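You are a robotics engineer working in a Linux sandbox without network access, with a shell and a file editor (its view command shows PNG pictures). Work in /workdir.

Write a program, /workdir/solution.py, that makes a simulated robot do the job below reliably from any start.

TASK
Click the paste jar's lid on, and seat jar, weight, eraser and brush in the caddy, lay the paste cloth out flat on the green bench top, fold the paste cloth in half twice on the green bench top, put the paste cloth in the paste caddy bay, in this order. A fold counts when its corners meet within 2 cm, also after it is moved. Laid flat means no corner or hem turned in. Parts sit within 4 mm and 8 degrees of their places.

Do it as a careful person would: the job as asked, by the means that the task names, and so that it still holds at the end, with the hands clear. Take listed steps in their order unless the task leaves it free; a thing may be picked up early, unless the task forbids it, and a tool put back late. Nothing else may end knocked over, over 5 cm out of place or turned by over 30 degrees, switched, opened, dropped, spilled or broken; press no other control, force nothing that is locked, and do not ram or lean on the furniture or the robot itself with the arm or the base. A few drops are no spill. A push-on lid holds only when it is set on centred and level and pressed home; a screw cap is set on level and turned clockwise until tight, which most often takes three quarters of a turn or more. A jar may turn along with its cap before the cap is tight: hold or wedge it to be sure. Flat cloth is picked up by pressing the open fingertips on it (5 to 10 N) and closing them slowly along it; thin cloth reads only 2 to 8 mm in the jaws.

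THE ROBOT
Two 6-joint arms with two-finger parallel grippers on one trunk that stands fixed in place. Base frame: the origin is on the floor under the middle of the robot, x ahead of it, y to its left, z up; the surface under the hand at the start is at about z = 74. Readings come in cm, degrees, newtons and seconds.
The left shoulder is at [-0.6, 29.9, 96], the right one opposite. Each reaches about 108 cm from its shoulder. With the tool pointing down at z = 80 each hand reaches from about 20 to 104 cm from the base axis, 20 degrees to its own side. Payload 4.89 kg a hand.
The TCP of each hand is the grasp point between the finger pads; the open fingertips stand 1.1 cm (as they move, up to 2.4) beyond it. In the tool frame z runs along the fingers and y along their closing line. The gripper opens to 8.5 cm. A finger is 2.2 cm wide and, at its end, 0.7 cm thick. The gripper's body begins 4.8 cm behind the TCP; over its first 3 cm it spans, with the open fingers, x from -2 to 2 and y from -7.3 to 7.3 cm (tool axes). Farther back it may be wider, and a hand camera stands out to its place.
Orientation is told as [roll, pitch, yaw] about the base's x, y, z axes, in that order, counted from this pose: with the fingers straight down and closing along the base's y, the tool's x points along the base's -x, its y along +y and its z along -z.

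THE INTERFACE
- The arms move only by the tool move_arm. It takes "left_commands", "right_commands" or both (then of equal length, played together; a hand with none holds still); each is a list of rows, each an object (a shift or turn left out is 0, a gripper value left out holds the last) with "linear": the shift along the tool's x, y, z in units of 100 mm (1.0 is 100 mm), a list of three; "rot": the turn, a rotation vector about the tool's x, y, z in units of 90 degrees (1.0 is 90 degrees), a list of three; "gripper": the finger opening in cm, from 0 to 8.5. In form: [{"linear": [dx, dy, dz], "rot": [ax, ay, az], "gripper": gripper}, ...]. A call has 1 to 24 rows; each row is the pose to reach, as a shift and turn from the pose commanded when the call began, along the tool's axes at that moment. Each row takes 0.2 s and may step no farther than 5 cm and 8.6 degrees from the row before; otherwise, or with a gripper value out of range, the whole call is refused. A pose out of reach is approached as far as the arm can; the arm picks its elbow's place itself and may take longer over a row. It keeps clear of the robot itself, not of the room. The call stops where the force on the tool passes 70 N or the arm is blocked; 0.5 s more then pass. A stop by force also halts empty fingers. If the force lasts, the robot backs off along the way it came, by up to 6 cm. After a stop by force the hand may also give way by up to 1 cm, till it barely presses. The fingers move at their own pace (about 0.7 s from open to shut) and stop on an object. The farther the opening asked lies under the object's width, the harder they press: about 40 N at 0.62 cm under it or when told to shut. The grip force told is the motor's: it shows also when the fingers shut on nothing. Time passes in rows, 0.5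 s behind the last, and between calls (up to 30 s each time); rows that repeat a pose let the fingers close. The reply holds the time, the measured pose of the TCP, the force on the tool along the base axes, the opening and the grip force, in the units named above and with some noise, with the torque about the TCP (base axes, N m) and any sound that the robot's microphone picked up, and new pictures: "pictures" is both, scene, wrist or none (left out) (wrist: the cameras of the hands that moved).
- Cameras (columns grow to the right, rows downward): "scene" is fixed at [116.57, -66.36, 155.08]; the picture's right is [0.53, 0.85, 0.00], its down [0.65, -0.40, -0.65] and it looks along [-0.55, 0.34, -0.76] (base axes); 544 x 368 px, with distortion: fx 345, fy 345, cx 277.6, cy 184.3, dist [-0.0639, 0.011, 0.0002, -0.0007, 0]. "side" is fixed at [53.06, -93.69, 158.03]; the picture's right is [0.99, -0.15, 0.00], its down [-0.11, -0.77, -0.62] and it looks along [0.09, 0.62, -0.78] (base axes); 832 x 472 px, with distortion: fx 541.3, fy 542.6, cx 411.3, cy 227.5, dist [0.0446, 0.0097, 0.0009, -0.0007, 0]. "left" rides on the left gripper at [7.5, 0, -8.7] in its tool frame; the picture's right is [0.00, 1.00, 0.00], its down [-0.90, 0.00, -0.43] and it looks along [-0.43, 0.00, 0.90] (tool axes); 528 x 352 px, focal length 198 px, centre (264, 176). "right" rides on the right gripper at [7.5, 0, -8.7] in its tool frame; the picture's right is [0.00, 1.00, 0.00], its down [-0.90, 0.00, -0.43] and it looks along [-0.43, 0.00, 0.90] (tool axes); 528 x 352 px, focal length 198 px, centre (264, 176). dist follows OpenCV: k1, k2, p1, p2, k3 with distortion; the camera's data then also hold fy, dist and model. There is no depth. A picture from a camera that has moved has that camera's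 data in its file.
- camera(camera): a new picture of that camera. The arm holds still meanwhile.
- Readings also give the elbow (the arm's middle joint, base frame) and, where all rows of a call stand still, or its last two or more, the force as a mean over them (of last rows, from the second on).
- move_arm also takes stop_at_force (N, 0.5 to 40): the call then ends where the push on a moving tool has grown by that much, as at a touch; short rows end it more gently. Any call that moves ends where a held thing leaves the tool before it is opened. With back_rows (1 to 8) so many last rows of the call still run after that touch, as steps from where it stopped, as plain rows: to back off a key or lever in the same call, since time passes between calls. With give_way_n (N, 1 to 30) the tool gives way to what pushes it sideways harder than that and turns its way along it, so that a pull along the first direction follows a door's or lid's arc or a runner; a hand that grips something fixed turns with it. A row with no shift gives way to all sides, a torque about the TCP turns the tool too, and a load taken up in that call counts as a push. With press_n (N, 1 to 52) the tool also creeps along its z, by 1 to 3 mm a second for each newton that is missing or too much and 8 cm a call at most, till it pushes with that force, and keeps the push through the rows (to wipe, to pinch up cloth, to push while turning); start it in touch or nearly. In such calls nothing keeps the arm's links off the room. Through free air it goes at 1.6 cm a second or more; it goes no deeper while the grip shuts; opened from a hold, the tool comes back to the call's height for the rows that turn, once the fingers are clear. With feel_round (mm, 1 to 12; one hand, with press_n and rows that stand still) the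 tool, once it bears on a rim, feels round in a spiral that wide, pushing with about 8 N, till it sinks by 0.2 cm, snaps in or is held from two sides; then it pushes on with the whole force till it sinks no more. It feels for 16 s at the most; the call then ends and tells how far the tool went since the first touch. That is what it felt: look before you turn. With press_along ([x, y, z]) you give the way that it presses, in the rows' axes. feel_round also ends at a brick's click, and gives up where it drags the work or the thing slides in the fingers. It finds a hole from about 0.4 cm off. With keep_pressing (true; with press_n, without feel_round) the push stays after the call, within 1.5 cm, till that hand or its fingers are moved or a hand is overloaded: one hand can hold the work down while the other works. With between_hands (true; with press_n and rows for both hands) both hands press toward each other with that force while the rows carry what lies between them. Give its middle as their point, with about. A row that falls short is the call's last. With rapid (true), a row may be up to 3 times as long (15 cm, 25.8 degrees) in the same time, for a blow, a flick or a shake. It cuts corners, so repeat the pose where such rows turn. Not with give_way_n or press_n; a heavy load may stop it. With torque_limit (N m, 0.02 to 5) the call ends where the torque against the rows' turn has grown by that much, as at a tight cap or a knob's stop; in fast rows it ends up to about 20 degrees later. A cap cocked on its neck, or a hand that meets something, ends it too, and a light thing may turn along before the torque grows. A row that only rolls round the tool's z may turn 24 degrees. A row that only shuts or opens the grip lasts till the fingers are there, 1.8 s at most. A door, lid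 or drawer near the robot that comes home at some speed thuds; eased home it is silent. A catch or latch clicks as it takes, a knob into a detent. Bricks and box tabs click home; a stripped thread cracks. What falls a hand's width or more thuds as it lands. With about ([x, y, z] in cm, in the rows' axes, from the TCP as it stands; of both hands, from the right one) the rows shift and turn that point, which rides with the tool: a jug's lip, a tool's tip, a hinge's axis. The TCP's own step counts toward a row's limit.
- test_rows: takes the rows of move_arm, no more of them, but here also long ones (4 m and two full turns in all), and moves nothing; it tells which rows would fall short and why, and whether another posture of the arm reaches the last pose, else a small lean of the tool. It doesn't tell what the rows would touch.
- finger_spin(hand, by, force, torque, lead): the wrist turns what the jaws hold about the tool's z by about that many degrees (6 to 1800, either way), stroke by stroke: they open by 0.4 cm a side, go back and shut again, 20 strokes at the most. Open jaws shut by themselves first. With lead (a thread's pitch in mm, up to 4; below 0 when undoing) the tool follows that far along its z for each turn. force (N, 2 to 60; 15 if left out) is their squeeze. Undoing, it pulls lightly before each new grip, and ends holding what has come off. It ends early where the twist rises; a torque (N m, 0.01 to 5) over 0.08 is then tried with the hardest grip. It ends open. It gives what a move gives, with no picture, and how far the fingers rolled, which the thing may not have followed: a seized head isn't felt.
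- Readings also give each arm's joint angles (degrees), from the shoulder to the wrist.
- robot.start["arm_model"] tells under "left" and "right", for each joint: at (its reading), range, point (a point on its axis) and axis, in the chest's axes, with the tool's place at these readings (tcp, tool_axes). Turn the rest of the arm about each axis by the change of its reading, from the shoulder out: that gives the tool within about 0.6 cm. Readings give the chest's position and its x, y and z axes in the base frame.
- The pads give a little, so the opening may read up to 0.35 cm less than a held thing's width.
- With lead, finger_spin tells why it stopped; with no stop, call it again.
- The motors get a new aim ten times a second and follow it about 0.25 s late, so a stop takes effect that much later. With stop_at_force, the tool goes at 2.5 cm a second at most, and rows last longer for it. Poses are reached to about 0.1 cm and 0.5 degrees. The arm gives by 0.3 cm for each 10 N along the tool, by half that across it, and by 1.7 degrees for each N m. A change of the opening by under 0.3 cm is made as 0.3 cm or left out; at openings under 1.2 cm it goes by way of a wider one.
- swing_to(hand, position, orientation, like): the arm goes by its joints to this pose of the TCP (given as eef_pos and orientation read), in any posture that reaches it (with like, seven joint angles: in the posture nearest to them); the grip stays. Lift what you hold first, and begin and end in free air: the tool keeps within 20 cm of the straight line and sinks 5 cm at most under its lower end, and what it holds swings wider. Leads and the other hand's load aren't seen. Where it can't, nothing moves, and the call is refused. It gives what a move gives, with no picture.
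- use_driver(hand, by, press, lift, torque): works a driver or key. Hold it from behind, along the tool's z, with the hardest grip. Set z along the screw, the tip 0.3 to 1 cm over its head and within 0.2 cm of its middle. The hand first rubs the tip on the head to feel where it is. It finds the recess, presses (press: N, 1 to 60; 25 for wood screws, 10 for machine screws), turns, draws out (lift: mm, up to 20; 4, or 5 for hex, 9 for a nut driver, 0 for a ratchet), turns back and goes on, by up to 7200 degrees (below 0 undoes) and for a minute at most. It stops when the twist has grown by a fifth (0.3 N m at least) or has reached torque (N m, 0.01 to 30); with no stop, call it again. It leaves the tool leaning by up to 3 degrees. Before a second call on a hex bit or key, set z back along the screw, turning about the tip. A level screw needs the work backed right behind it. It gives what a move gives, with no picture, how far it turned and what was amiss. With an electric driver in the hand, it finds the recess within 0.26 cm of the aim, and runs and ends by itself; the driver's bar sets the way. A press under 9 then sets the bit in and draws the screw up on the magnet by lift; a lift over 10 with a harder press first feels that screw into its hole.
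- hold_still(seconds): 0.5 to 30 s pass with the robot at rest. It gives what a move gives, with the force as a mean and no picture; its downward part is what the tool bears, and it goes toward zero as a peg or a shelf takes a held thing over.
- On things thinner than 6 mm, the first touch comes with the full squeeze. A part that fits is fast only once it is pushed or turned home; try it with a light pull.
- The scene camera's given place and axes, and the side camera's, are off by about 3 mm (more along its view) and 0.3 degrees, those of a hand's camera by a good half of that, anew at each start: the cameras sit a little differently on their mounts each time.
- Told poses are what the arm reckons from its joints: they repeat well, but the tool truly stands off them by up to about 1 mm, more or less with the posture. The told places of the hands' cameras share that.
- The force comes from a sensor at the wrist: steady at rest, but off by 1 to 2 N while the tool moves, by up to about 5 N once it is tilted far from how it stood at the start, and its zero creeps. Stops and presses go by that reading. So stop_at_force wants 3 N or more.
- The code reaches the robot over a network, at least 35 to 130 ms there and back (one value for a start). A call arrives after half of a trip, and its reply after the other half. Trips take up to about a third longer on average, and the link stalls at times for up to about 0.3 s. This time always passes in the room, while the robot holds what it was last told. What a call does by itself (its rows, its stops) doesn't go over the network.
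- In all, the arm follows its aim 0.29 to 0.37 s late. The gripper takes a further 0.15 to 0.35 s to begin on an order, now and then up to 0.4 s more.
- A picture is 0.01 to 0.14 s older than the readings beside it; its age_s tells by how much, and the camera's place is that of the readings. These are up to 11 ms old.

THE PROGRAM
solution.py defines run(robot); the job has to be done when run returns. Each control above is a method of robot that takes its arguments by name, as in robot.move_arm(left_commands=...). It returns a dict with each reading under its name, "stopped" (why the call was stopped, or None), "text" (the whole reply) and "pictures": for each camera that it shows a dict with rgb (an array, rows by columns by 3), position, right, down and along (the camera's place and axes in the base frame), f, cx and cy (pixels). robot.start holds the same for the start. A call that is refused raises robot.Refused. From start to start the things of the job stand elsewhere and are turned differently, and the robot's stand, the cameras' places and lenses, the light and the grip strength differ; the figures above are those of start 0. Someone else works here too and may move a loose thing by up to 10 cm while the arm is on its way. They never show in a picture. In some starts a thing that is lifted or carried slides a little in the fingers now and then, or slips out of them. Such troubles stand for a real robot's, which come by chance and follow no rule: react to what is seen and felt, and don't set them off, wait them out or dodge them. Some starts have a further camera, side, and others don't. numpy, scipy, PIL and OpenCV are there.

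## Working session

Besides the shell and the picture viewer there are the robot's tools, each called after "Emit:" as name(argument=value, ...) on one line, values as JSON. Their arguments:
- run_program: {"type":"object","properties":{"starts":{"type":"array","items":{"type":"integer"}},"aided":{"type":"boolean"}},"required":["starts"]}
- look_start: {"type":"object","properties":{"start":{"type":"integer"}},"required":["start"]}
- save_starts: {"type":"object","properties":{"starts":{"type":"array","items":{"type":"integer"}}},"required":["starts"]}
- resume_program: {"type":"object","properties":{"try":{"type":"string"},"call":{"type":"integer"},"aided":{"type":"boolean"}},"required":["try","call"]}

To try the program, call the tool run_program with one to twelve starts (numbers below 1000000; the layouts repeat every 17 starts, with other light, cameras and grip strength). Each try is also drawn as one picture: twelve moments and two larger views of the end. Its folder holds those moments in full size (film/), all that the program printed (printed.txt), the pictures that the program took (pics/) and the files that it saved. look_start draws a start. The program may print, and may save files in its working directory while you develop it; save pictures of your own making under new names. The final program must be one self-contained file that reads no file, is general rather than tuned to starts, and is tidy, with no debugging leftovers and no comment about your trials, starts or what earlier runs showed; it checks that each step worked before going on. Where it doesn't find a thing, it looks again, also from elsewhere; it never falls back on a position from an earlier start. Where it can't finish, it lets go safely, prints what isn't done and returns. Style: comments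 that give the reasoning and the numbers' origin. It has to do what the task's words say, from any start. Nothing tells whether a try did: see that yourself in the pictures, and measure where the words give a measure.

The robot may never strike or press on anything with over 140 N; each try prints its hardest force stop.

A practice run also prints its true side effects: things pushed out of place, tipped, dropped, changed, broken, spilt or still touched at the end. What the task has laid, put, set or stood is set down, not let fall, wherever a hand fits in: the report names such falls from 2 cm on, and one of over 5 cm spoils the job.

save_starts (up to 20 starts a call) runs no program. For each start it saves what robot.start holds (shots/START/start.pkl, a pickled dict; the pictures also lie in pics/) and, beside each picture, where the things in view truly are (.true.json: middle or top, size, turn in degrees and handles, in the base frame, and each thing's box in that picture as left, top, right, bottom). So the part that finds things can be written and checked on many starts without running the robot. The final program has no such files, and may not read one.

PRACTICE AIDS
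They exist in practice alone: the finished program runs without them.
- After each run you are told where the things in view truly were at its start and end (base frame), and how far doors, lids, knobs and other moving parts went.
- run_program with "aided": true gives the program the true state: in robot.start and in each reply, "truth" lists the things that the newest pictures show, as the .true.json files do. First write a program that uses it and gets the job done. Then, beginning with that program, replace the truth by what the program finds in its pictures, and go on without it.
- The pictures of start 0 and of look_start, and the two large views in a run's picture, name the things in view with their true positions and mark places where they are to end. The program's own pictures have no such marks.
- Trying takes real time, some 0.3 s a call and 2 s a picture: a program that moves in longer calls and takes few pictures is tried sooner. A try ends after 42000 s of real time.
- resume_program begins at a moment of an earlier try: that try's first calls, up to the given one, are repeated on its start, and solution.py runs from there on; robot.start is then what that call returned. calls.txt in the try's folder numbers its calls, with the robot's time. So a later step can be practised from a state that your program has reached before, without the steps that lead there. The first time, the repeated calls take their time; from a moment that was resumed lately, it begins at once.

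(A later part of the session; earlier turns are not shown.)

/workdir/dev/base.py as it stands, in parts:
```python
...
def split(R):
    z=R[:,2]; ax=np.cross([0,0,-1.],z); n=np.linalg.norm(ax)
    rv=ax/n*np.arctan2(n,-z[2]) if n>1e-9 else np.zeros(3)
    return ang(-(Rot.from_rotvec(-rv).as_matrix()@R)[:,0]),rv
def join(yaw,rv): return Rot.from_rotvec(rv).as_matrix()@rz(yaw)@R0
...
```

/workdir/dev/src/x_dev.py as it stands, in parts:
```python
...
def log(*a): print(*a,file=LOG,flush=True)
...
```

Emit:
run_program(starts=[204,205,208,209,210,211,213,214,215,216,218,220], aided=true)

```text
start 204: the program ran to its end; ended at 750 s after 440 calls; force stops 0; side effects: rinse tray was pushed out of place; paste cloth is still touched; picture: runs/022_start204/film.png
truly, at the start (base frame, cm): paste jar middle [76.4, -13.6, 76.4], turned 132.0 degrees; brass weight middle [75.6, -24.3, 76.1], turned -46.0 degrees; eraser middle [51.8, -52.8, 75.4], turned -99.0 degrees; paste brush middle [63.8, -26.1, 74.6], turned 152.0 degrees; jar lid middle [72.1, -30.5, 74.6], turned 140.0 degrees; paste cloth middle [65.7, -66.0, 75.9], its own corners [[66.5, -56.8, 74.5], [54.5, -67.3, 74.5], [59.5, -71.2, 76.0], [73.5, -69.7, 74.1]], 38% lying open; green bench top top [59.4, -79.2, 74.0], turned -135.0 degrees; paste caddy bay top [88.5, -38.8, 74.8], turned -135.0 degrees; letter k block middle [51.3, -75.6, 76.0], turned -135.0 degrees; letter m block middle [47.9, -79.0, 76.0], turned -135.0 degrees; drip tray middle [62.7, -63.1, 74.9], turned -133.0 degrees; letter o block middle [54.7, -79.0, 76.0], turned -135.0 degrees; letter r block middle [51.3, -82.4, 76.0], turned -135.0 degrees; type spacer middle [44.5, -82.4, 75.8], turned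 -135.0 degrees; second right window handle middle [89.4, -0.5, 117.7], turned to 0.0 degrees (shut 0.0, open 90.0); type board middle [51.3, -82.4, 74.6], turned -135.0 degrees
truly, at the end (base frame, cm): paste jar middle [83.5, -53.5, 77.2], turned 108.0 degrees; brass weight middle [73.5, -43.6, 76.9], turned -48.0 degrees; eraser middle [78.4, -48.4, 76.2], turned -136.0 degrees; paste brush middle [75.1, -52.3, 76.8], turned -135.0 degrees; jar lid middle [83.5, -53.5, 79.5], turned 125.0 degrees; paste cloth middle [53.6, -39.1, 74.3], its own corners [[39.5, -39.8, 74.2], [61.7, -28.0, 74.5], [61.6, -27.9, 75.3], [39.8, -40.9, 74.2]], 52% lying open; green bench top top [59.4, -79.2, 74.0], turned -135.0 degrees; paste caddy bay top [88.5, -38.8, 74.8], turned -135.0 degrees; paste caddy middle [84.9, -42.4, 75.7], turned -135.0 degrees; drip tray middle [69.5, -69.8, 74.9], turned -133.0 degrees; letter k block middle [51.3, -75.6, 76.0], turned -135.0 degrees; letter o block middle [54.7, -79.0, 76.0], turned -135.0 degrees; letter m block middle [47.9, -79.0, 76.0], turned -135.0 degrees; letter r block middle [51.3, -82.4, 76.0], turned -135.0 degrees; type board middle [51.3, -82.4, 74.6], turned -135.0 degrees; type spacer middle [44.5, -82.4, 75.8], turned -135.0 degrees
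truly, parts that move: second right window handle turns from 0 (shut) to 90 (open) degrees: 0 at the start, 0 to 0 on the way, 0 at the end

start 205: the program ran to its end; ended at 469 s after 282 calls; force stops 0; side effects: none; picture: runs/022_start205/film.png
truly, at the start (base frame, cm): paste jar middle [73.3, 22.2, 76.4], turned -110.0 degrees; brass weight middle [73.2, 1.2, 76.1], turned 59.0 degrees; eraser middle [66.6, 31.8, 75.4], turned 1.0 degrees; paste brush middle [72.5, 45.3, 74.6], turned 152.0 degrees; jar lid middle [69.0, 12.6, 74.6], turned -31.0 degrees; paste cloth middle [92.9, 4.8, 76.0], its own corners [[87.1, 11.6, 74.5], [86.0, -3.9, 74.5], [94.3, -4.8, 76.6], [101.4, 8.6, 74.1]], 38% lying open; green bench top top [98.0, -9.0, 74.0], turned -90.0 degrees; paste caddy bay top [90.0, 40.1, 74.8], turned -90.0 degrees; second right window handle middle [63.6, 67.8, 117.7], turned to 0.0 degrees (shut 0.0, open 90.0)
truly, at the end (base frame, cm): paste jar middle [96.7, 26.2, 77.2], turned -119.0 degrees; brass weight middle [82.9, 26.2, 76.9], turned 62.0 degrees; eraser middle [89.7, 26.2, 76.2], turned -91.0 degrees; paste brush middle [89.8, 21.0, 76.8], turned -90.0 degrees; jar lid middle [96.7, 26.2, 79.5], turned -42.0 degrees; paste cloth middle [91.5, 41.2, 75.2], its own corners [[84.4, 45.8, 74.9], [84.5, 45.2, 75.3], [84.0, 44.6, 75.2], [84.2, 46.1, 75.1]], 27% lying open; green bench top top [98.0, -9.0, 74.0], turned -90.0 degrees; paste caddy bay top [90.0, 40.1, 74.8], turned -90.0 degrees; second right window handle middle [63.6, 67.8, 117.7], turned to 0.0 degrees (shut 0.0, open 90.0)
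truly, parts that move: second right window handle turns from 0 (shut) to 90 (open) degrees: 0 at the start, 0 to 0 on the way, 0 at the end

start 208: the program ran to its end; ended at 754 s after 442 calls; force stops 0; side effects: rinse tray was pushed out of place; picture: runs/022_start208/film.png
truly, at the start (base frame, cm): paste jar middle [83.3, -10.4, 76.4], turned -155.0 degrees; brass weight middle [56.5, -38.2, 76.1], turned 136.0 degrees; eraser middle [66.4, -36.8, 75.4], turned 37.0 degrees; paste brush middle [72.5, -20.8, 74.6], turned -45.0 degrees; jar lid middle [72.3, -29.7, 74.6], turned 164.0 degrees; paste cloth middle [73.1, -58.6, 75.9], its own corners [[73.3, -50.8, 74.5], [61.4, -59.7, 74.5], [67.0, -64.0, 76.9], [80.1, -61.7, 74.1]], 38% lying open; green bench top top [66.5, -72.1, 74.0], turned -135.0 degrees; paste caddy bay top [95.5, -31.7, 74.8], turned -135.0 degrees; letter m block middle [54.9, -71.9, 76.0], turned -135.0 degrees; type spacer middle [51.5, -75.3, 75.8], turned -135.0 degrees; letter k block middle [58.3, -68.5, 76.0], turned -135.0 degrees; letter r block middle [58.3, -75.3, 76.0], turned -135.0 degrees; letter e block middle [54.9, -78.7, 76.0], turned -135.0 degrees; letter o block middle [61.7, -71.9, 76.0], turned -135.0 degrees; type board middle [58.3, -75.3, 74.6], turned -135.0 degrees; letter t block middle [58.3, -82.1, 76.0], turned -135.0 degrees
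truly, at the end (base frame, cm): paste jar middle [90.5, -46.4, 77.2], turned -172.0 degrees; brass weight middle [80.7, -36.4, 76.9], turned 156.0 degrees; eraser middle [85.5, -41.4, 76.2], turned 45.0 degrees; paste brush middle [81.9, -45.0, 76.8], turned -135.0 degrees; jar lid middle [90.5, -46.4, 79.5], turned -176.0 degrees; paste cloth middle [61.2, -33.2, 74.5], its own corners [[65.3, -25.9, 74.1], [64.8, -25.7, 74.6], [64.5, -25.6, 74.3], [65.1, -25.8, 74.2]], 27% lying open; green bench top top [66.5, -72.1, 74.0], turned -135.0 degrees; paste caddy bay top [95.5, -31.7, 74.8], turned -135.0 degrees; type spacer middle [51.5, -75.3, 75.8], turned -135.0 degrees; letter m block middle [54.9, -71.9, 76.0], turned -135.0 degrees; letter e block middle [54.9, -78.7, 76.0], turned -135.0 degrees; letter k block middle [58.3, -68.5, 76.0], turned -135.0 degrees; type chase middle [41.8, -87.6, 75.5], turned -135.0 degrees; letter r block middle [58.3, -75.3, 76.0], turned -135.0 degrees; type board middle [58.3, -75.3, 74.6], turned -135.0 degrees; letter o block middle [61.7, -71.9, 76.0], turned -135.0 degrees
truly, parts that move: second right window handle turns from 0 (shut) to 90 (open) degrees: 0 at the start, 0 to 0 on the way, 0 at the end

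start 209: the program ran to its end; ended at 485 s after 295 calls; force stops 0; side effects: none; picture: runs/022_start209/film.png
truly, at the start (base frame, cm): paste jar middle [82.8, -20.5, 76.4], turned -27.0 degrees; brass weight middle [46.5, -51.9, 76.1], turned -118.0 degrees; eraser middle [73.4, -31.2, 75.4], turned 64.0 degrees; paste brush middle [53.0, -44.8, 74.6], turned -109.0 degrees; jar lid middle [64.7, -33.3, 74.6], turned 21.0 degrees; paste cloth middle [65.6, -65.4, 76.1], its own corners [[66.6, -57.0, 74.5], [54.5, -67.4, 74.5], [59.8, -71.1, 76.5], [73.8, -68.3, 75.8]], 35% lying open; green bench top top [59.4, -79.2, 74.0], turned -135.0 degrees; paste caddy bay top [88.5, -38.8, 74.8], turned -135.0 degrees; second right window handle middle [89.4, -0.5, 117.7], turned to 0.0 degrees (shut 0.0, open 90.0); letter k block middle [51.3, -75.6, 76.0], turned -135.0 degrees; letter m block middle [47.9, -79.0, 76.0], turned -135.0 degrees; letter o block middle [54.7, -79.0, 76.0], turned -135.0 degrees; type spacer middle [44.5, -82.4, 75.8], turned -135.0 degrees; drip tray middle [64.8, -63.5, 74.9], turned -139.0 degrees; letter r block middle [51.3, -82.4, 76.0], turned -135.0 degrees; type board middle [51.3, -82.4, 74.6], turned -135.0 degrees
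truly, at the end (base frame, cm): paste jar middle [83.4, -53.4, 77.2], turned -36.0 degrees; brass weight middle [73.6, -43.6, 76.9], turned -89.0 degrees; eraser middle [78.4, -48.5, 76.2], turned 45.0 degrees; paste brush middle [74.9, -52.2, 76.8], turned -135.0 degrees; jar lid middle [83.4, -53.4, 79.5], turned 27.0 degrees; paste cloth middle [90.2, -39.3, 75.7], its own corners [[87.2, -31.0, 74.9], [87.0, -33.5, 75.8], [86.4, -33.8, 75.6], [87.4, -31.1, 75.1]], 27% lying open; green bench top top [59.4, -79.2, 74.0], turned -135.0 degrees; paste caddy bay top [88.5, -38.8, 74.8], turned -135.0 degrees; type spacer middle [44.5, -82.4, 75.8], turned -135.0 degrees; letter m block middle [47.9, -79.0, 76.0], turned -135.0 degrees; letter e block middle [47.9, -85.8, 76.0], turned -135.0 degrees; letter k block middle [51.3, -75.6, 76.0], turned -135.0 degrees; type chase middle [34.7, -94.7, 75.5], turned -135.0 degrees; letter r block middle [51.3, -82.4, 76.0], turned -135.0 degrees; type board middle [51.3, -82.4, 74.6], turned -135.0 degrees; letter o block middle [54.7, -79.0, 76.0], turned -135.0 degrees
truly, parts that move: second right window handle turns from 0 (shut) to 90 (open) degrees: 0 at the start, 0 to 0 on the way, 0 at the end

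start 210: the program ran to its end; ended at 756 s after 409 calls; force stops 0; side effects: rinse tray was pushed out of place; paste cloth is still touched; picture: runs/022_start210/film.png
truly, at the start (base frame, cm): paste jar middle [85.8, -12.2, 76.4], turned 177.0 degrees; brass weight middle [74.4, -18.5, 76.1], turned 173.0 degrees; eraser middle [61.8, -41.0, 75.4], turned 98.0 degrees; paste brush middle [54.9, -33.0, 74.6], turned -37.0 degrees; jar lid middle [68.5, -36.3, 74.6], turned -97.0 degrees; paste cloth middle [69.3, -56.2, 75.6], its own corners [[66.2, -52.3, 74.5], [55.8, -53.2, 74.1], [73.3, -69.3, 74.5], [82.7, -55.5, 74.6]], 49% lying open; green bench top top [66.5, -72.1, 74.0], turned -135.0 degrees; paste caddy bay top [95.5, -31.7, 74.8], turned -135.0 degrees; letter k block middle [58.3, -68.5, 76.0], turned -135.0 degrees; letter m block middle [54.9, -71.9, 76.0], turned -135.0 degrees; letter o block middle [61.7, -71.9, 76.0], turned -135.0 degrees; drip tray middle [72.9, -57.5, 74.9], turned -135.0 degrees; type spacer middle [51.5, -75.3, 75.8], turned -135.0 degrees; letter r block middle [58.3, -75.3, 76.0], turned -135.0 degrees; type board middle [58.3, -75.3, 74.6], turned -135.0 degrees; letter e block middle [54.9, -78.7, 76.0], turned -135.0 degrees
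truly, at the end (base frame, cm): paste jar middle [90.6, -46.5, 77.2], turned 158.0 degrees; brass weight middle [80.6, -36.5, 76.9], turned 163.0 degrees; eraser middle [85.4, -41.4, 76.2], turned 44.0 degrees; paste brush middle [82.2, -45.4, 76.8], turned -135.0 degrees; jar lid middle [90.6, -46.5, 79.5], turned -96.0 degrees; paste cloth middle [56.2, -42.6, 74.3], its own corners [[51.9, -25.2, 73.3], [50.0, -42.7, 76.6], [63.5, -50.5, 74.2], [45.5, -49.0, 74.1]], 51% lying open; green bench top top [66.5, -72.1, 74.0], turned -135.0 degrees; paste caddy bay top [95.5, -31.8, 74.8], turned -135.0 degrees; drip tray middle [77.2, -62.0, 74.9], turned -135.0 degrees; letter k block middle [58.3, -68.5, 76.0], turned -135.0 degrees; letter o block middle [61.7, -71.9, 76.0], turned -135.0 degrees; letter m block middle [54.9, -71.9, 76.0], turned -135.0 degrees; letter r block middle [58.3, -75.3, 76.0], turned -135.0 degrees; type board middle [58.3, -75.3, 74.6], turned -135.0 degrees; type spacer middle [51.5, -75.3, 75.8], turned -135.0 degrees; letter e block middle [54.9, -78.7, 76.0], turned -135.0 degrees
truly, parts that move: second right window handle turns from 0 (shut) to 90 (open) degrees: 0 at the start, 0 to 0 on the way, 0 at the end; second right window sash turns from 0 (shut) to 80 (open) degrees: 0 at the start, 0 to 0 on the way, 0 at the end

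start 211: the program ran to its end; ended at 750 s after 463 calls; force stops 0; side effects: rinse tray was pushed out of place; picture: runs/022_start211/film.png
truly, at the start (base frame, cm): paste jar middle [85.5, -9.5, 76.4], turned -24.0 degrees; brass weight middle [73.1, -29.3, 76.1], turned -139.0 degrees; eraser middle [59.8, -43.3, 75.4], turned -147.0 degrees; paste brush middle [64.1, -25.0, 74.6], turned -32.0 degrees; jar lid middle [68.6, -38.6, 74.6], turned -93.0 degrees; paste cloth middle [73.7, -52.9, 75.7], its own corners [[69.2, -49.0, 75.4], [63.6, -46.4, 77.8], [74.8, -67.5, 74.5], [84.7, -55.4, 74.5]], 47% lying open; green bench top top [70.0, -68.6, 74.0], turned -135.0 degrees; paste caddy bay top [99.1, -28.2, 74.8], turned -135.0 degrees; letter k block middle [61.9, -65.0, 76.0], turned -135.0 degrees; letter m block middle [58.5, -68.4, 76.0], turned -135.0 degrees; type spacer middle [55.1, -71.8, 75.8], turned -135.0 degrees; letter o block middle [65.3, -68.4, 76.0], turned -135.0 degrees; letter r block middle [61.9, -71.8, 76.0], turned -135.0 degrees; letter e block middle [58.5, -75.2, 76.0], turned -135.0 degrees; type board middle [61.9, -71.8, 74.6], turned -135.0 degrees; letter t block middle [61.9, -78.6, 76.0], turned -135.0 degrees
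truly, at the end (base frame, cm): paste jar middle [94.1, -42.9, 77.2], turned -40.0 degrees; brass weight middle [84.2, -33.0, 76.9], turned -133.0 degrees; eraser middle [89.0, -37.9, 76.2], turned -135.0 degrees; paste brush middle [85.5, -41.4, 76.8], turned -134.0 degrees; jar lid middle [94.1, -42.9, 79.5], turned -41.0 degrees; paste cloth middle [59.6, -38.3, 74.1], its own corners [[60.0, -56.2, 74.1], [41.4, -38.8, 73.9], [59.2, -20.1, 73.9], [77.3, -38.0, 74.3]], 98% lying open; green bench top top [70.0, -68.6, 74.0], turned -135.0 degrees; paste caddy bay top [99.1, -28.2, 74.8], turned -135.0 degrees; letter k block middle [61.9, -65.0, 76.0], turned -135.0 degrees; letter m block middle [58.5, -68.4, 76.0], turned -135.0 degrees; drip tray middle [80.2, -59.3, 74.9], turned -140.0 degrees; type spacer middle [55.1, -71.8, 75.8], turned -135.0 degrees; type board middle [61.9, -71.8, 74.6], turned -135.0 degrees; letter e block middle [58.5, -75.2, 76.0], turned -135.0 degrees; paste caddy middle [95.5, -31.8, 75.7], turned -135.0 degrees
truly, parts that move: second right window handle turns from 0 (shut) to 90 (open) degrees: 0 at the start, 0 to 0 on the way, 0 at the end

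start 213: the program ran to its end; ended at 751 s after 442 calls; force stops 0; side effects: rinse tray was pushed out of place; paste cloth is still touched; picture: runs/022_start213/film.png
truly, at the start (base frame, cm): paste jar middle [76.3, -28.4, 76.4], turned -100.0 degrees; brass weight middle [72.1, -13.9, 76.1], turned -80.0 degrees; eraser middle [61.6, -41.5, 75.4], turned -149.0 degrees; paste brush middle [68.0, -26.6, 74.6], turned -38.0 degrees; jar lid middle [50.8, -42.9, 74.6], turned -5.0 degrees; paste cloth middle [69.2, -62.0, 76.1], its own corners [[69.8, -54.3, 74.5], [58.3, -63.8, 74.5], [63.3, -65.2, 78.3], [76.5, -64.0, 74.1]], 35% lying open; green bench top top [62.9, -75.7, 74.0], turned -135.0 degrees; paste caddy bay top [92.0, -35.3, 74.8], turned -135.0 degrees; letter k block middle [54.8, -72.1, 76.0], turned -135.0 degrees; letter m block middle [51.4, -75.4, 76.0], turned -135.0 degrees; letter o block middle [58.2, -75.4, 76.0], turned -135.0 degrees; type spacer middle [48.0, -78.8, 75.8], turned -135.0 degrees; letter r block middle [54.8, -78.8, 76.0], turned -135.0 degrees; drip tray middle [66.2, -58.6, 74.9], turned -139.0 degrees; type board middle [54.8, -78.8, 74.6], turned -135.0 degrees; letter e block middle [51.4, -82.2, 76.0], turned -135.0 degrees
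truly, at the end (base frame, cm): paste jar middle [87.0, -50.0, 77.2], turned -90.0 degrees; brass weight middle [77.2, -40.1, 76.9], turned -93.0 degrees; eraser middle [81.9, -44.9, 76.2], turned -135.0 degrees; paste brush middle [78.4, -48.6, 76.8], turned -135.0 degrees; jar lid middle [87.0, -50.0, 79.5], turned 31.0 degrees; paste cloth middle [61.7, -54.7, 88.0], its own corners [[69.7, -44.9, 100.4], [51.7, -62.9, 99.6], [54.5, -64.9, 75.2], [71.0, -45.7, 75.9]], 12% lying open; green bench top top [62.9, -75.7, 74.0], turned -135.0 degrees; paste caddy bay top [92.0, -35.3, 74.8], turned -135.0 degrees; letter k block middle [54.8, -72.1, 76.0], turned -135.0 degrees; letter m block middle [51.4, -75.4, 76.0], turned -135.0 degrees; letter o block middle [58.2, -75.4, 76.0], turned -135.0 degrees; letter r block middle [54.8, -78.8, 76.0], turned -135.0 degrees; type spacer middle [48.0, -78.8, 75.8], turned -135.0 degrees; type board middle [54.8, -78.8, 74.6], turned -135.0 degrees; paste caddy middle [88.4, -38.9, 75.7], turned -135.0 degrees; letter e block middle [51.4, -82.2, 76.0], turned -135.0 degrees
truly, parts that move: second right window handle turns from 0 (shut) to 90 (open) degrees: 0 at the start, 0 to 0 on the way, 0 at the end

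start 214: the program ran to its end; ended at 753 s after 385 calls; force stops 0; side effects: none; picture: runs/022_start214/film.png
truly, at the start (base frame, cm): paste jar middle [66.9, 55.5, 76.4], turned 16.0 degrees; brass weight middle [72.8, 30.0, 76.1], turned -96.0 degrees; eraser middle [63.0, 14.8, 75.4], turned -52.0 degrees; paste brush middle [62.8, 39.8, 74.6], turned -15.0 degrees; jar lid middle [70.3, 42.2, 74.6], turned -100.0 degrees; paste cloth middle [92.5, 15.0, 76.0], its own corners [[86.8, 21.4, 74.5], [85.4, 6.1, 74.5], [92.4, 7.1, 76.4], [100.4, 20.2, 74.1]], 37% lying open; green bench top top [98.0, 1.0, 74.0], turned -90.0 degrees; paste caddy bay top [90.0, 50.1, 74.8], turned -90.0 degrees; second right window handle middle [63.6, 77.8, 117.7], turned to 0.0 degrees (shut 0.0, open 90.0)
truly, at the end (base frame, cm): paste jar middle [96.9, 36.1, 77.2], turned -19.0 degrees; brass weight middle [82.9, 36.0, 76.9], turned -100.0 degrees; eraser middle [89.7, 36.2, 76.2], turned -90.0 degrees; paste brush middle [90.0, 31.0, 76.8], turned -90.0 degrees; jar lid middle [96.9, 36.1, 79.5], turned -135.0 degrees; paste cloth middle [70.0, -10.9, 74.4], its own corners [[54.8, -17.8, 73.6], [64.2, -4.6, 74.7], [77.6, -11.4, 75.3], [63.6, -3.9, 74.1]], 48% lying open; green bench top top [98.0, 1.0, 74.0], turned -90.0 degrees; paste caddy bay top [90.0, 50.1, 74.8], turned -90.0 degrees; type spacer middle [89.7, -11.8, 75.8], turned -90.0 degrees; letter m block middle [89.7, -7.0, 76.0], turned -90.0 degrees; letter k block middle [89.7, -2.2, 76.0], turned -90.0 degrees; letter e block middle [94.5, -11.8, 76.0], turned -90.0 degrees; letter r block middle [94.5, -7.0, 76.0], turned -90.0 degrees; letter o block middle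 [94.5, -2.2, 76.0], turned -90.0 degrees; type board middle [94.5, -7.0, 74.6], turned -90.0 degrees; type chase middle [91.5, -27.4, 75.5], turned -90.0 degrees
truly, parts that move: second right window handle turns from 0 (shut) to 90 (open) degrees: 0 at the start, 0 to 0 on the way, 0 at the end

start 215: the program ran to its end; ended at 755 s after 383 calls; force stops 0; side effects: paste cloth is still touched; picture: runs/022_start215/film.png
truly, at the start (base frame, cm): paste jar middle [78.1, 46.5, 76.4], turned 8.0 degrees; brass weight middle [77.4, 13.6, 76.1], turned -84.0 degrees; eraser middle [78.0, 54.3, 75.4], turned 62.0 degrees; paste brush middle [72.6, 29.0, 74.6], turned 178.0 degrees; jar lid middle [79.2, 28.6, 74.6], turned -168.0 degrees; paste cloth middle [97.9, 9.7, 75.9], its own corners [[92.8, 16.7, 74.5], [91.2, 1.0, 74.5], [97.6, 1.7, 77.3], [104.6, 14.0, 74.1]], 37% lying open; green bench top top [103.0, -4.0, 74.0], turned -90.0 degrees; paste caddy bay top [95.0, 45.1, 74.8], turned -90.0 degrees; second right window handle middle [68.6, 72.8, 117.7], turned to 0.0 degrees (shut 0.0, open 90.0)
truly, at the end (base frame, cm): paste jar middle [101.7, 31.2, 77.2], turned -42.0 degrees; brass weight middle [87.9, 31.3, 76.9], turned -92.0 degrees; eraser middle [94.7, 31.2, 76.2], turned 90.0 degrees; paste brush middle [94.8, 26.1, 76.8], turned -90.0 degrees; jar lid middle [101.7, 31.2, 79.5], turned 145.0 degrees; paste cloth middle [83.8, -16.2, 74.9], its own corners [[87.1, -2.2, 75.0], [80.8, -9.6, 74.1], [70.7, -24.4, 76.7], [86.2, -14.6, 75.1]], 37% lying open; green bench top top [103.0, -4.0, 74.0], turned -90.0 degrees; paste caddy bay top [95.0, 45.1, 74.8], turned -90.0 degrees; type spacer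 middle [94.7, -16.8, 75.8], turned -90.0 degrees; letter m block middle [94.7, -12.0, 76.0], turned -90.0 degrees; letter k block middle [94.7, -7.2, 76.0], turned -90.0 degrees; letter e block middle [99.5, -16.8, 76.0], turned -90.0 degrees; letter r block middle [99.5, -12.0, 76.0], turned -90.0 degrees; type board middle [99.5, -12.0, 74.6], turned -90.0 degrees; letter o block middle [99.5, -7.2, 76.0], turned -90.0 degrees; letter t block middle [104.3, -16.8, 76.0], turned -90.0 degrees
truly, parts that move: second right window handle turns from 0 (shut) to 90 (open) degrees: 0 at the start, 0 to 0 on the way, 0 at the end

start 216: the program ran to its end; ended at 753 s after 418 calls; force stops 0; side effects: rinse tray was pushed out of place; picture: runs/022_start216/film.png
truly, at the start (base frame, cm): paste jar middle [51.1, -40.9, 76.4], turned -26.0 degrees; brass weight middle [60.2, -32.2, 76.1], turned 35.0 degrees; eraser middle [62.9, -41.2, 75.4], turned 179.0 degrees; paste brush middle [78.3, -19.6, 74.6], turned -8.0 degrees; jar lid middle [72.9, -31.5, 74.6], turned 154.0 degrees; paste cloth middle [65.8, -65.5, 75.9], its own corners [[66.1, -57.5, 74.5], [54.5, -67.2, 74.5], [59.7, -70.9, 76.0], [72.8, -68.0, 75.5]], 38% lying open; green bench top top [59.4, -79.2, 74.0], turned -135.0 degrees; paste caddy bay top [88.5, -38.8, 74.8], turned -135.0 degrees; second right window handle middle [89.4, -0.5, 117.7], turned to 0.0 degrees (shut 0.0, open 90.0); letter k block middle [51.3, -75.6, 76.0], turned -135.0 degrees; letter m block middle [47.9, -79.0, 76.0], turned -135.0 degrees; type spacer middle [44.5, -82.4, 75.8], turned -135.0 degrees; letter o block middle [54.7, -79.0, 76.0], turned -135.0 degrees; drip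 tray middle [62.6, -63.9, 74.9], turned -133.0 degrees; letter r block middle [51.3, -82.4, 76.0], turned -135.0 degrees; type board middle [51.3, -82.4, 74.6], turned -135.0 degrees
truly, at the end (base frame, cm): paste jar middle [83.4, -53.5, 77.2], turned -19.0 degrees; brass weight middle [73.5, -43.6, 76.9], turned 32.0 degrees; eraser middle [78.4, -48.5, 76.2], turned -135.0 degrees; paste brush middle [74.9, -52.3, 76.9], turned -135.0 degrees; jar lid middle [83.4, -53.5, 79.5], turned 176.0 degrees; paste cloth middle [53.8, -52.2, 74.6], its own corners [[66.4, -57.5, 74.1], [45.7, -43.1, 74.2], [49.9, -38.2, 74.1], [57.6, -55.8, 75.4]], 44% lying open; green bench top top [59.4, -79.2, 74.0], turned -135.0 degrees; paste caddy bay top [88.5, -38.8, 74.8], turned -135.0 degrees; letter k block middle [51.3, -75.6, 76.0], turned -135.0 degrees; drip tray middle [69.0, -70.4, 74.9], turned -134.0 degrees; letter o block middle [54.7, -79.0, 76.0], turned -135.0 degrees; letter m block middle [47.9, -79.0, 76.0], turned -135.0 degrees; letter r block middle [51.3, -82.4, 76.0], turned -135.0 degrees; type spacer middle [44.5, -82.4, 75.8], turned -135.0 degrees; type board middle [51.3, -82.4, 74.6], turned -135.0 degrees; letter e block middle [47.9, -85.8, 76.0], turned -135.0 degrees
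truly, parts that move: second right window handle turns from 0 (shut) to 90 (open) degrees: 0 at the start, 0 to 0 on the way, 0 at the end; second right window sash turns from 0 (shut) to 80 (open) degrees: 0 at the start, 0 to 0 on the way, 0 at the end

start 218: the program ran to its end; ended at 755 s after 429 calls; force stops 0; side effects: rinse tray was pushed out of place; paste cloth is still touched; picture: runs/022_start218/film.png
truly, at the start (base frame, cm): paste jar middle [58.2, -46.9, 76.4], turned -7.0 degrees; brass weight middle [62.4, -30.0, 76.1], turned 18.0 degrees; eraser middle [66.0, -37.4, 75.4], turned -73.0 degrees; paste brush middle [81.1, -20.5, 74.6], turned 120.0 degrees; jar lid middle [71.3, -19.4, 74.6], turned 39.0 degrees; paste cloth middle [64.8, -65.1, 76.0], its own corners [[61.7, -59.6, 74.5], [53.5, -66.4, 74.5], [59.9, -73.1, 74.5], [73.9, -66.6, 74.5]], 39% lying open; green bench top top [59.4, -79.2, 74.0], turned -135.0 degrees; paste caddy bay top [88.5, -38.8, 74.8], turned -135.0 degrees; letter k block middle [51.3, -75.6, 76.0], turned -135.0 degrees; letter m block middle [47.9, -79.0, 76.0], turned -135.0 degrees; second right window handle middle [89.4, -0.5, 117.7], turned to 0.0 degrees (shut 0.0, open 90.0); letter o block middle [54.7, -79.0, 76.0], turned -135.0 degrees; drip tray middle [64.0, -65.6, 74.9], turned -134.0 degrees; letter r block middle [51.3, -82.4, 76.0], turned -135.0 degrees; type spacer middle [44.5, -82.4, 75.8], turned -135.0 degrees; type board middle [51.3, -82.4, 74.6], turned -135.0 degrees
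truly, at the end (base frame, cm): paste jar middle [83.4, -53.6, 77.2], turned -1.0 degrees; brass weight middle [73.6, -43.6, 76.9], turned 16.0 degrees; eraser middle [78.4, -48.5, 76.2], turned -135.0 degrees; paste brush middle [75.0, -52.3, 76.8], turned -135.0 degrees; jar lid middle [83.4, -53.6, 79.5], turned 41.0 degrees; paste cloth middle [51.1, -48.9, 74.8], its own corners [[46.6, -44.0, 74.5], [56.8, -57.5, 75.3], [52.4, -40.4, 75.9], [35.4, -44.3, 75.4]], 42% lying open; green bench top top [59.4, -79.2, 74.0], turned -135.0 degrees; paste caddy bay top [88.5, -38.8, 74.8], turned -135.0 degrees; drip tray middle [68.9, -70.6, 74.9], turned -135.0 degrees; letter k block middle [51.3, -75.6, 76.0], turned -135.0 degrees; letter o block middle [54.7, -79.0, 76.0], turned -135.0 degrees; letter r block middle [51.3, -82.4, 76.0], turned -135.0 degrees; type board middle [51.3, -82.4, 74.6], turned -135.0 degrees; paste caddy middle [84.9, -42.4, 75.7], turned -135.0 degrees
truly, parts that move: second right window handle turns from 0 (shut) to 90 (open) degrees: 0 at the start, 0 to 0 on the way, 0 at the end; second right window sash turns from 0 (shut) to 80 (open) degrees: 0 at the start, 0 to 0 on the way, 0 at the end

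start 220: the program ran to its end; ended at 753 s after 452 calls; force stops 0; side effects: rinse tray was pushed out of place; paste cloth is still touched; picture: runs/022_start220/film.png
truly, at the start (base frame, cm): paste jar middle [90.1, -8.5, 76.4], turned -155.0 degrees; brass weight middle [58.4, -33.6, 76.1], turned -109.0 degrees; eraser middle [82.1, -23.3, 75.4], turned -100.0 degrees; paste brush middle [52.9, -46.3, 74.6], turned -68.0 degrees; jar lid middle [66.1, -27.9, 74.6], turned -102.0 degrees; paste cloth middle [73.7, -58.9, 75.8], its own corners [[73.4, -51.1, 74.5], [61.7, -60.1, 74.5], [75.1, -71.2, 77.0], [81.1, -61.4, 74.1]], 44% lying open; green bench top top [66.5, -72.1, 74.0], turned -135.0 degrees; paste caddy bay top [95.5, -31.7, 74.8], turned -135.0 degrees; letter m block middle [54.9, -71.9, 76.0], turned -135.0 degrees; letter k block middle [58.3, -68.5, 76.0], turned -135.0 degrees; type spacer middle [51.5, -75.3, 75.8], turned -135.0 degrees; letter r block middle [58.3, -75.3, 76.0], turned -135.0 degrees; letter o block middle [61.7, -71.9, 76.0], turned -135.0 degrees; letter e block middle [54.9, -78.7, 76.0], turned -135.0 degrees; type board middle [58.3, -75.3, 74.6], turned -135.0 degrees; letter t block middle [58.3, -82.1, 76.0], turned -135.0 degrees
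truly, at the end (base frame, cm): paste jar middle [90.5, -46.4, 77.2], turned -173.0 degrees; brass weight middle [80.6, -36.5, 76.9], turned -105.0 degrees; eraser middle [85.5, -41.3, 76.2], turned -135.0 degrees; paste brush middle [82.1, -45.2, 76.8], turned -135.0 degrees; jar lid middle [90.5, -46.4, 79.5], turned -98.0 degrees; paste cloth middle [58.3, -42.6, 74.5], its own corners [[61.1, -50.4, 75.4], [47.9, -41.7, 74.1], [47.6, -30.1, 73.8], [61.8, -47.5, 74.1]], 47% lying open; green bench top top [66.5, -72.1, 74.0], turned -135.0 degrees; paste caddy bay top [95.5, -31.8, 74.8], turned -135.0 degrees; drip tray middle [76.5, -63.0, 74.9], turned -134.0 degrees; letter k block middle [58.3, -68.5, 76.0], turned -135.0 degrees; letter o block middle [61.7, -71.9, 76.0], turned -135.0 degrees; letter m block middle [54.9, -71.9, 76.0], turned -135.0 degrees; letter r block middle [58.3, -75.3, 76.0], turned -135.0 degrees; type board middle [58.3, -75.3, 74.6], turned -135.0 degrees; letter e block middle [54.9, -78.7, 76.0], turned -135.0 degrees; paste caddy middle [91.9, -35.4, 75.7], turned -135.0 degrees
truly, parts that move: second right window handle turns from 0 (shut) to 90 (open) degrees: 0 at the start, 0 to 0 on the way, 0 at the end
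```

```bash
cd /workdir; cat > dev/brief.py <<'E'
"""one line per start: the course of the cloth phase"""
import sys,glob,re
for d in sorted(glob.glob('/workdir/runs/%s_start*'%sys.argv[1]),key=lambda d:int(d.split('start')[1])):
    out=[]; n=int(d.split('start')[1])
    for l in open(d+'/log.txt'):
        w=l.split()
        if not w: continue
        if w[0]=='LAID': out.append('%s/%s'%(w[2][1:] if w[2][0]=='0' else w[2],w[4]))
        elif w[0]=='pinch': out.append('D' if float(w[-1])>.1 else 'd')
        elif w[0]=='out': out.append('o' if w[1]=='True' else 'i')
        elif w[0]=='far': out.append('RELAY')
        elif w[0] in('half','bite'): out.append(w[0][0])
        elif w[0]=='FOLD1': out.append('F1')
        elif w[0] in('FOLD2','OVER','BAY'): out.append('%s=%s'%(w[0],l.split('|')[1].split()[0] if '|' in l else ''))
        elif w[0] in('TROUBLE','ABORT','STOP'): out.append('<%s>'%' '.join(w[1:])[:48])
        elif w[0]=='OFF': out.append('<OFF>')
        elif w[0]=='Traceback': out.append('CRASH')
        elif w[0]=='END': out.append('t=%s real=%s'%(w[1],w[-1]))
    print(n,'L%d'%(n%17),*out)
E
python3 dev/brief.py 022
```

```text
204 L0 <OFF> .26/8.9 D .98/3.8 .92/4.0 o b RELAY .87/2.1 1.02/0.6 1.05/0.4 1.05/0.1 o i o b h F1 o b FOLD2=5.5 <the second fold is out of true> .28/10.0 D .30/12.1 D .31/11.1 D .54/6.9 D .69/11.9 .74/10.1 D .73/3.9 .71/4.6 o i o b RELAY .86/2.5 .99/1.8 1.05/0.1 1.05/0.2 o b h h h F1 CRASH CRASH t=750.1 real=3578
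205 L1 <OFF> .35/8.9 D .78/4.3 .80/3.9 o b RELAY .87/2.3 1.00/1.2 1.07/0.1 1.05/0.4 o b h F1 o b FOLD2=1.9 i o OVER=1.8 b BAY=1.5 t=468.9 real=1878
208 L4 <OFF> .39/8.4 D .94/5.3 .90/3.9 .90/4.0 o b RELAY .86/2.4 .99/1.0 1.05/0.4 1.01/1.7 o b RELAY .86/2.4 .97/1.4 1.05/0.2 1.01/1.4 o b RELAY .86/2.3 .98/1.1 1.05/0.1 1.01/1.4 o b RELAY .86/2.4 .99/0.8 1.05/0.3 .99/1.2 o b RELAY .86/2.3 .97/1.0 1.05/0.4 .98/0.9 o b h F1 o b CRASH CRASH t=753.4 real=2885
209 L5 <OFF> <OFF> .36/9.2 D .84/6.2 .89/2.9 .90/2.9 o b RELAY .86/2.3 1.00/0.6 1.05/0.3 1.05/0.2 o b h F1 o b FOLD2=2.8 i o OVER=2.8 b BAY=3.0 t=484.7 real=1951
210 L6 <OFF> .51/8.1 D .87/2.7 .83/4.9 o b RELAY .86/2.2 .98/1.2 1.05/0.1 1.05/0.3 o b h F1 o b FOLD2=1.6 i o OVER=1.6 b BAY=1.9 <the cloth does not lie folded in the bay> .29/9.1 <a move was refused (row 14 steps farther than a > .28/9.3 D .37/11.3 D .52/8.0 D .37/12.1 D .39/10.6 D .27/12.4 D .26/11.1 D .37/10.4 D .54/9.7 D CRASH CRASH t=755.4 real=4248
211 L7 <OFF> <the brush is not held by its middle> .50/11.2 D .91/2.2 .89/3.3 o <OFF> <the right hand could not get where it was needed> .95/3.9 .92/3.5 o b RELAY .85/2.3 .92/1.6 1.04/0.2 .98/2.3 o <OFF> <the right hand could not get where it was needed> 1.02/0.3 1.01/1.3 1.00/1.8 o <OFF> <the right hand could not get where it was needed> 1.05/0.1 .93/1.5 o b RELAY .86/2.3 1.00/0.9 .92/1.6 .89/2.0 o b RELAY .85/2.3 .95/2.9 .99/1.9 .95/2.0 o b RELAY .86/2.4 1.00/1.0 .94/1.6 .92/1.9 CRASH CRASH t=750.3 real=2731
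213 L9 <OFF> .37/9.1 D .48/10.8 D .45/13.6 D .73/6.1 .76/6.3 o b RELAY .85/2.4 .99/0.6 .99/0.9 .95/1.4 o b RELAY .86/2.4 .95/1.7 .99/1.6 .94/1.8 o b RELAY .86/2.3 .97/1.7 .97/1.7 .93/1.5 o b RELAY .87/2.4 1.01/0.5 .93/1.5 .92/1.5 o b RELAY .86/2.2 .99/1.1 .93/1.8 .93/1.7 o b RELAY .86/2.4 .97/1.1 .94/1.6 .92/1.5 o b RELAY CRASH CRASH t=751.0 real=3118
214 L10 .38/8.2 D .87/4.8 .87/4.5 o b RELAY .85/2.4 .94/1.6 1.06/0.2 1.05/0.0 o b h F1 o b FOLD2=1.2 i o OVER=1.2 b BAY=0.7 <the cloth does not lie folded in the bay> .31/9.0 D .33/12.0 D .52/7.4 D .45/7.9 D .51/7.9 D .34/8.8 D .52/7.6 D .46/7.6 d .45/7.5 D CRASH t=752.5 real=3751
215 L11 <OFF> <the weight was missed> .21/10.2 D .43/7.6 D .58/10.7 D .87/6.9 .87/3.8 .91/5.6 o i i i i i <the cloth does not slide as it should> .62/11.3 D .48/12.0 D .38/9.3 D .64/7.6 D .33/8.4 D .45/10.1 D .39/11.8 D .40/7.6 D .59/7.0 D .41/8.6 D .39/9.6 D .41/11.3 D CRASH t=755.1 real=4187
216 L12 .32/9.0 D .61/14.7 D .58/11.4 D .77/3.7 .67/6.5 o i o b RELAY .76/2.9 .90/2.2 .92/1.7 o i o b RELAY .73/3.7 .81/3.1 .89/2.2 1.05/0.2 1.07/-0.1 o b h F1 o b FOLD2=1.0 i o OVER=1.3 b BAY=1.4 <the cloth does not lie folded in the bay> .29/10.1 D .23/12.3 D .54/8.1 D .54/6.7 D CRASH CRASH t=752.5 real=3686
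218 L14 <OFF> .39/10.6 D .47/15.4 D .42/12.6 D .52/8.7 D .98/2.9 .94/3.4 o b RELAY .85/3.4 1.00/1.8 1.04/1.6 1.03/1.7 o b RELAY .87/2.3 1.01/1.1 1.06/0.8 1.04/1.0 o b h h h h h F1 o b FOLD2=1.1 i o OVER=1.1 b BAY=1.4 <the cloth does not lie folded in the bay> .29/8.7 D .36/10.0 D .52/8.3 D .50/8.1 D CRASH CRASH t=754.7 real=3872
220 L16 <OFF> .48/8.0 D .79/3.7 .74/5.4 o b RELAY .76/2.7 .88/1.8 .84/3.8 o b RELAY .88/2.2 .98/1.0 1.07/0.0 .99/1.0 o b RELAY .88/2.2 1.00/0.8 1.07/0.1 1.01/0.7 o b h F1 o b FOLD2=1.5 i o OVER=1.9 b BAY=1.9 <the cloth does not lie folded in the bay> .29/8.8 D .59/6.3 D .41/10.1 D .57/7.8 D .54/7.9 <a move was refused (row 19 steps farther than a > .54/7.3 CRASH CRASH t=753.2 real=3486
```

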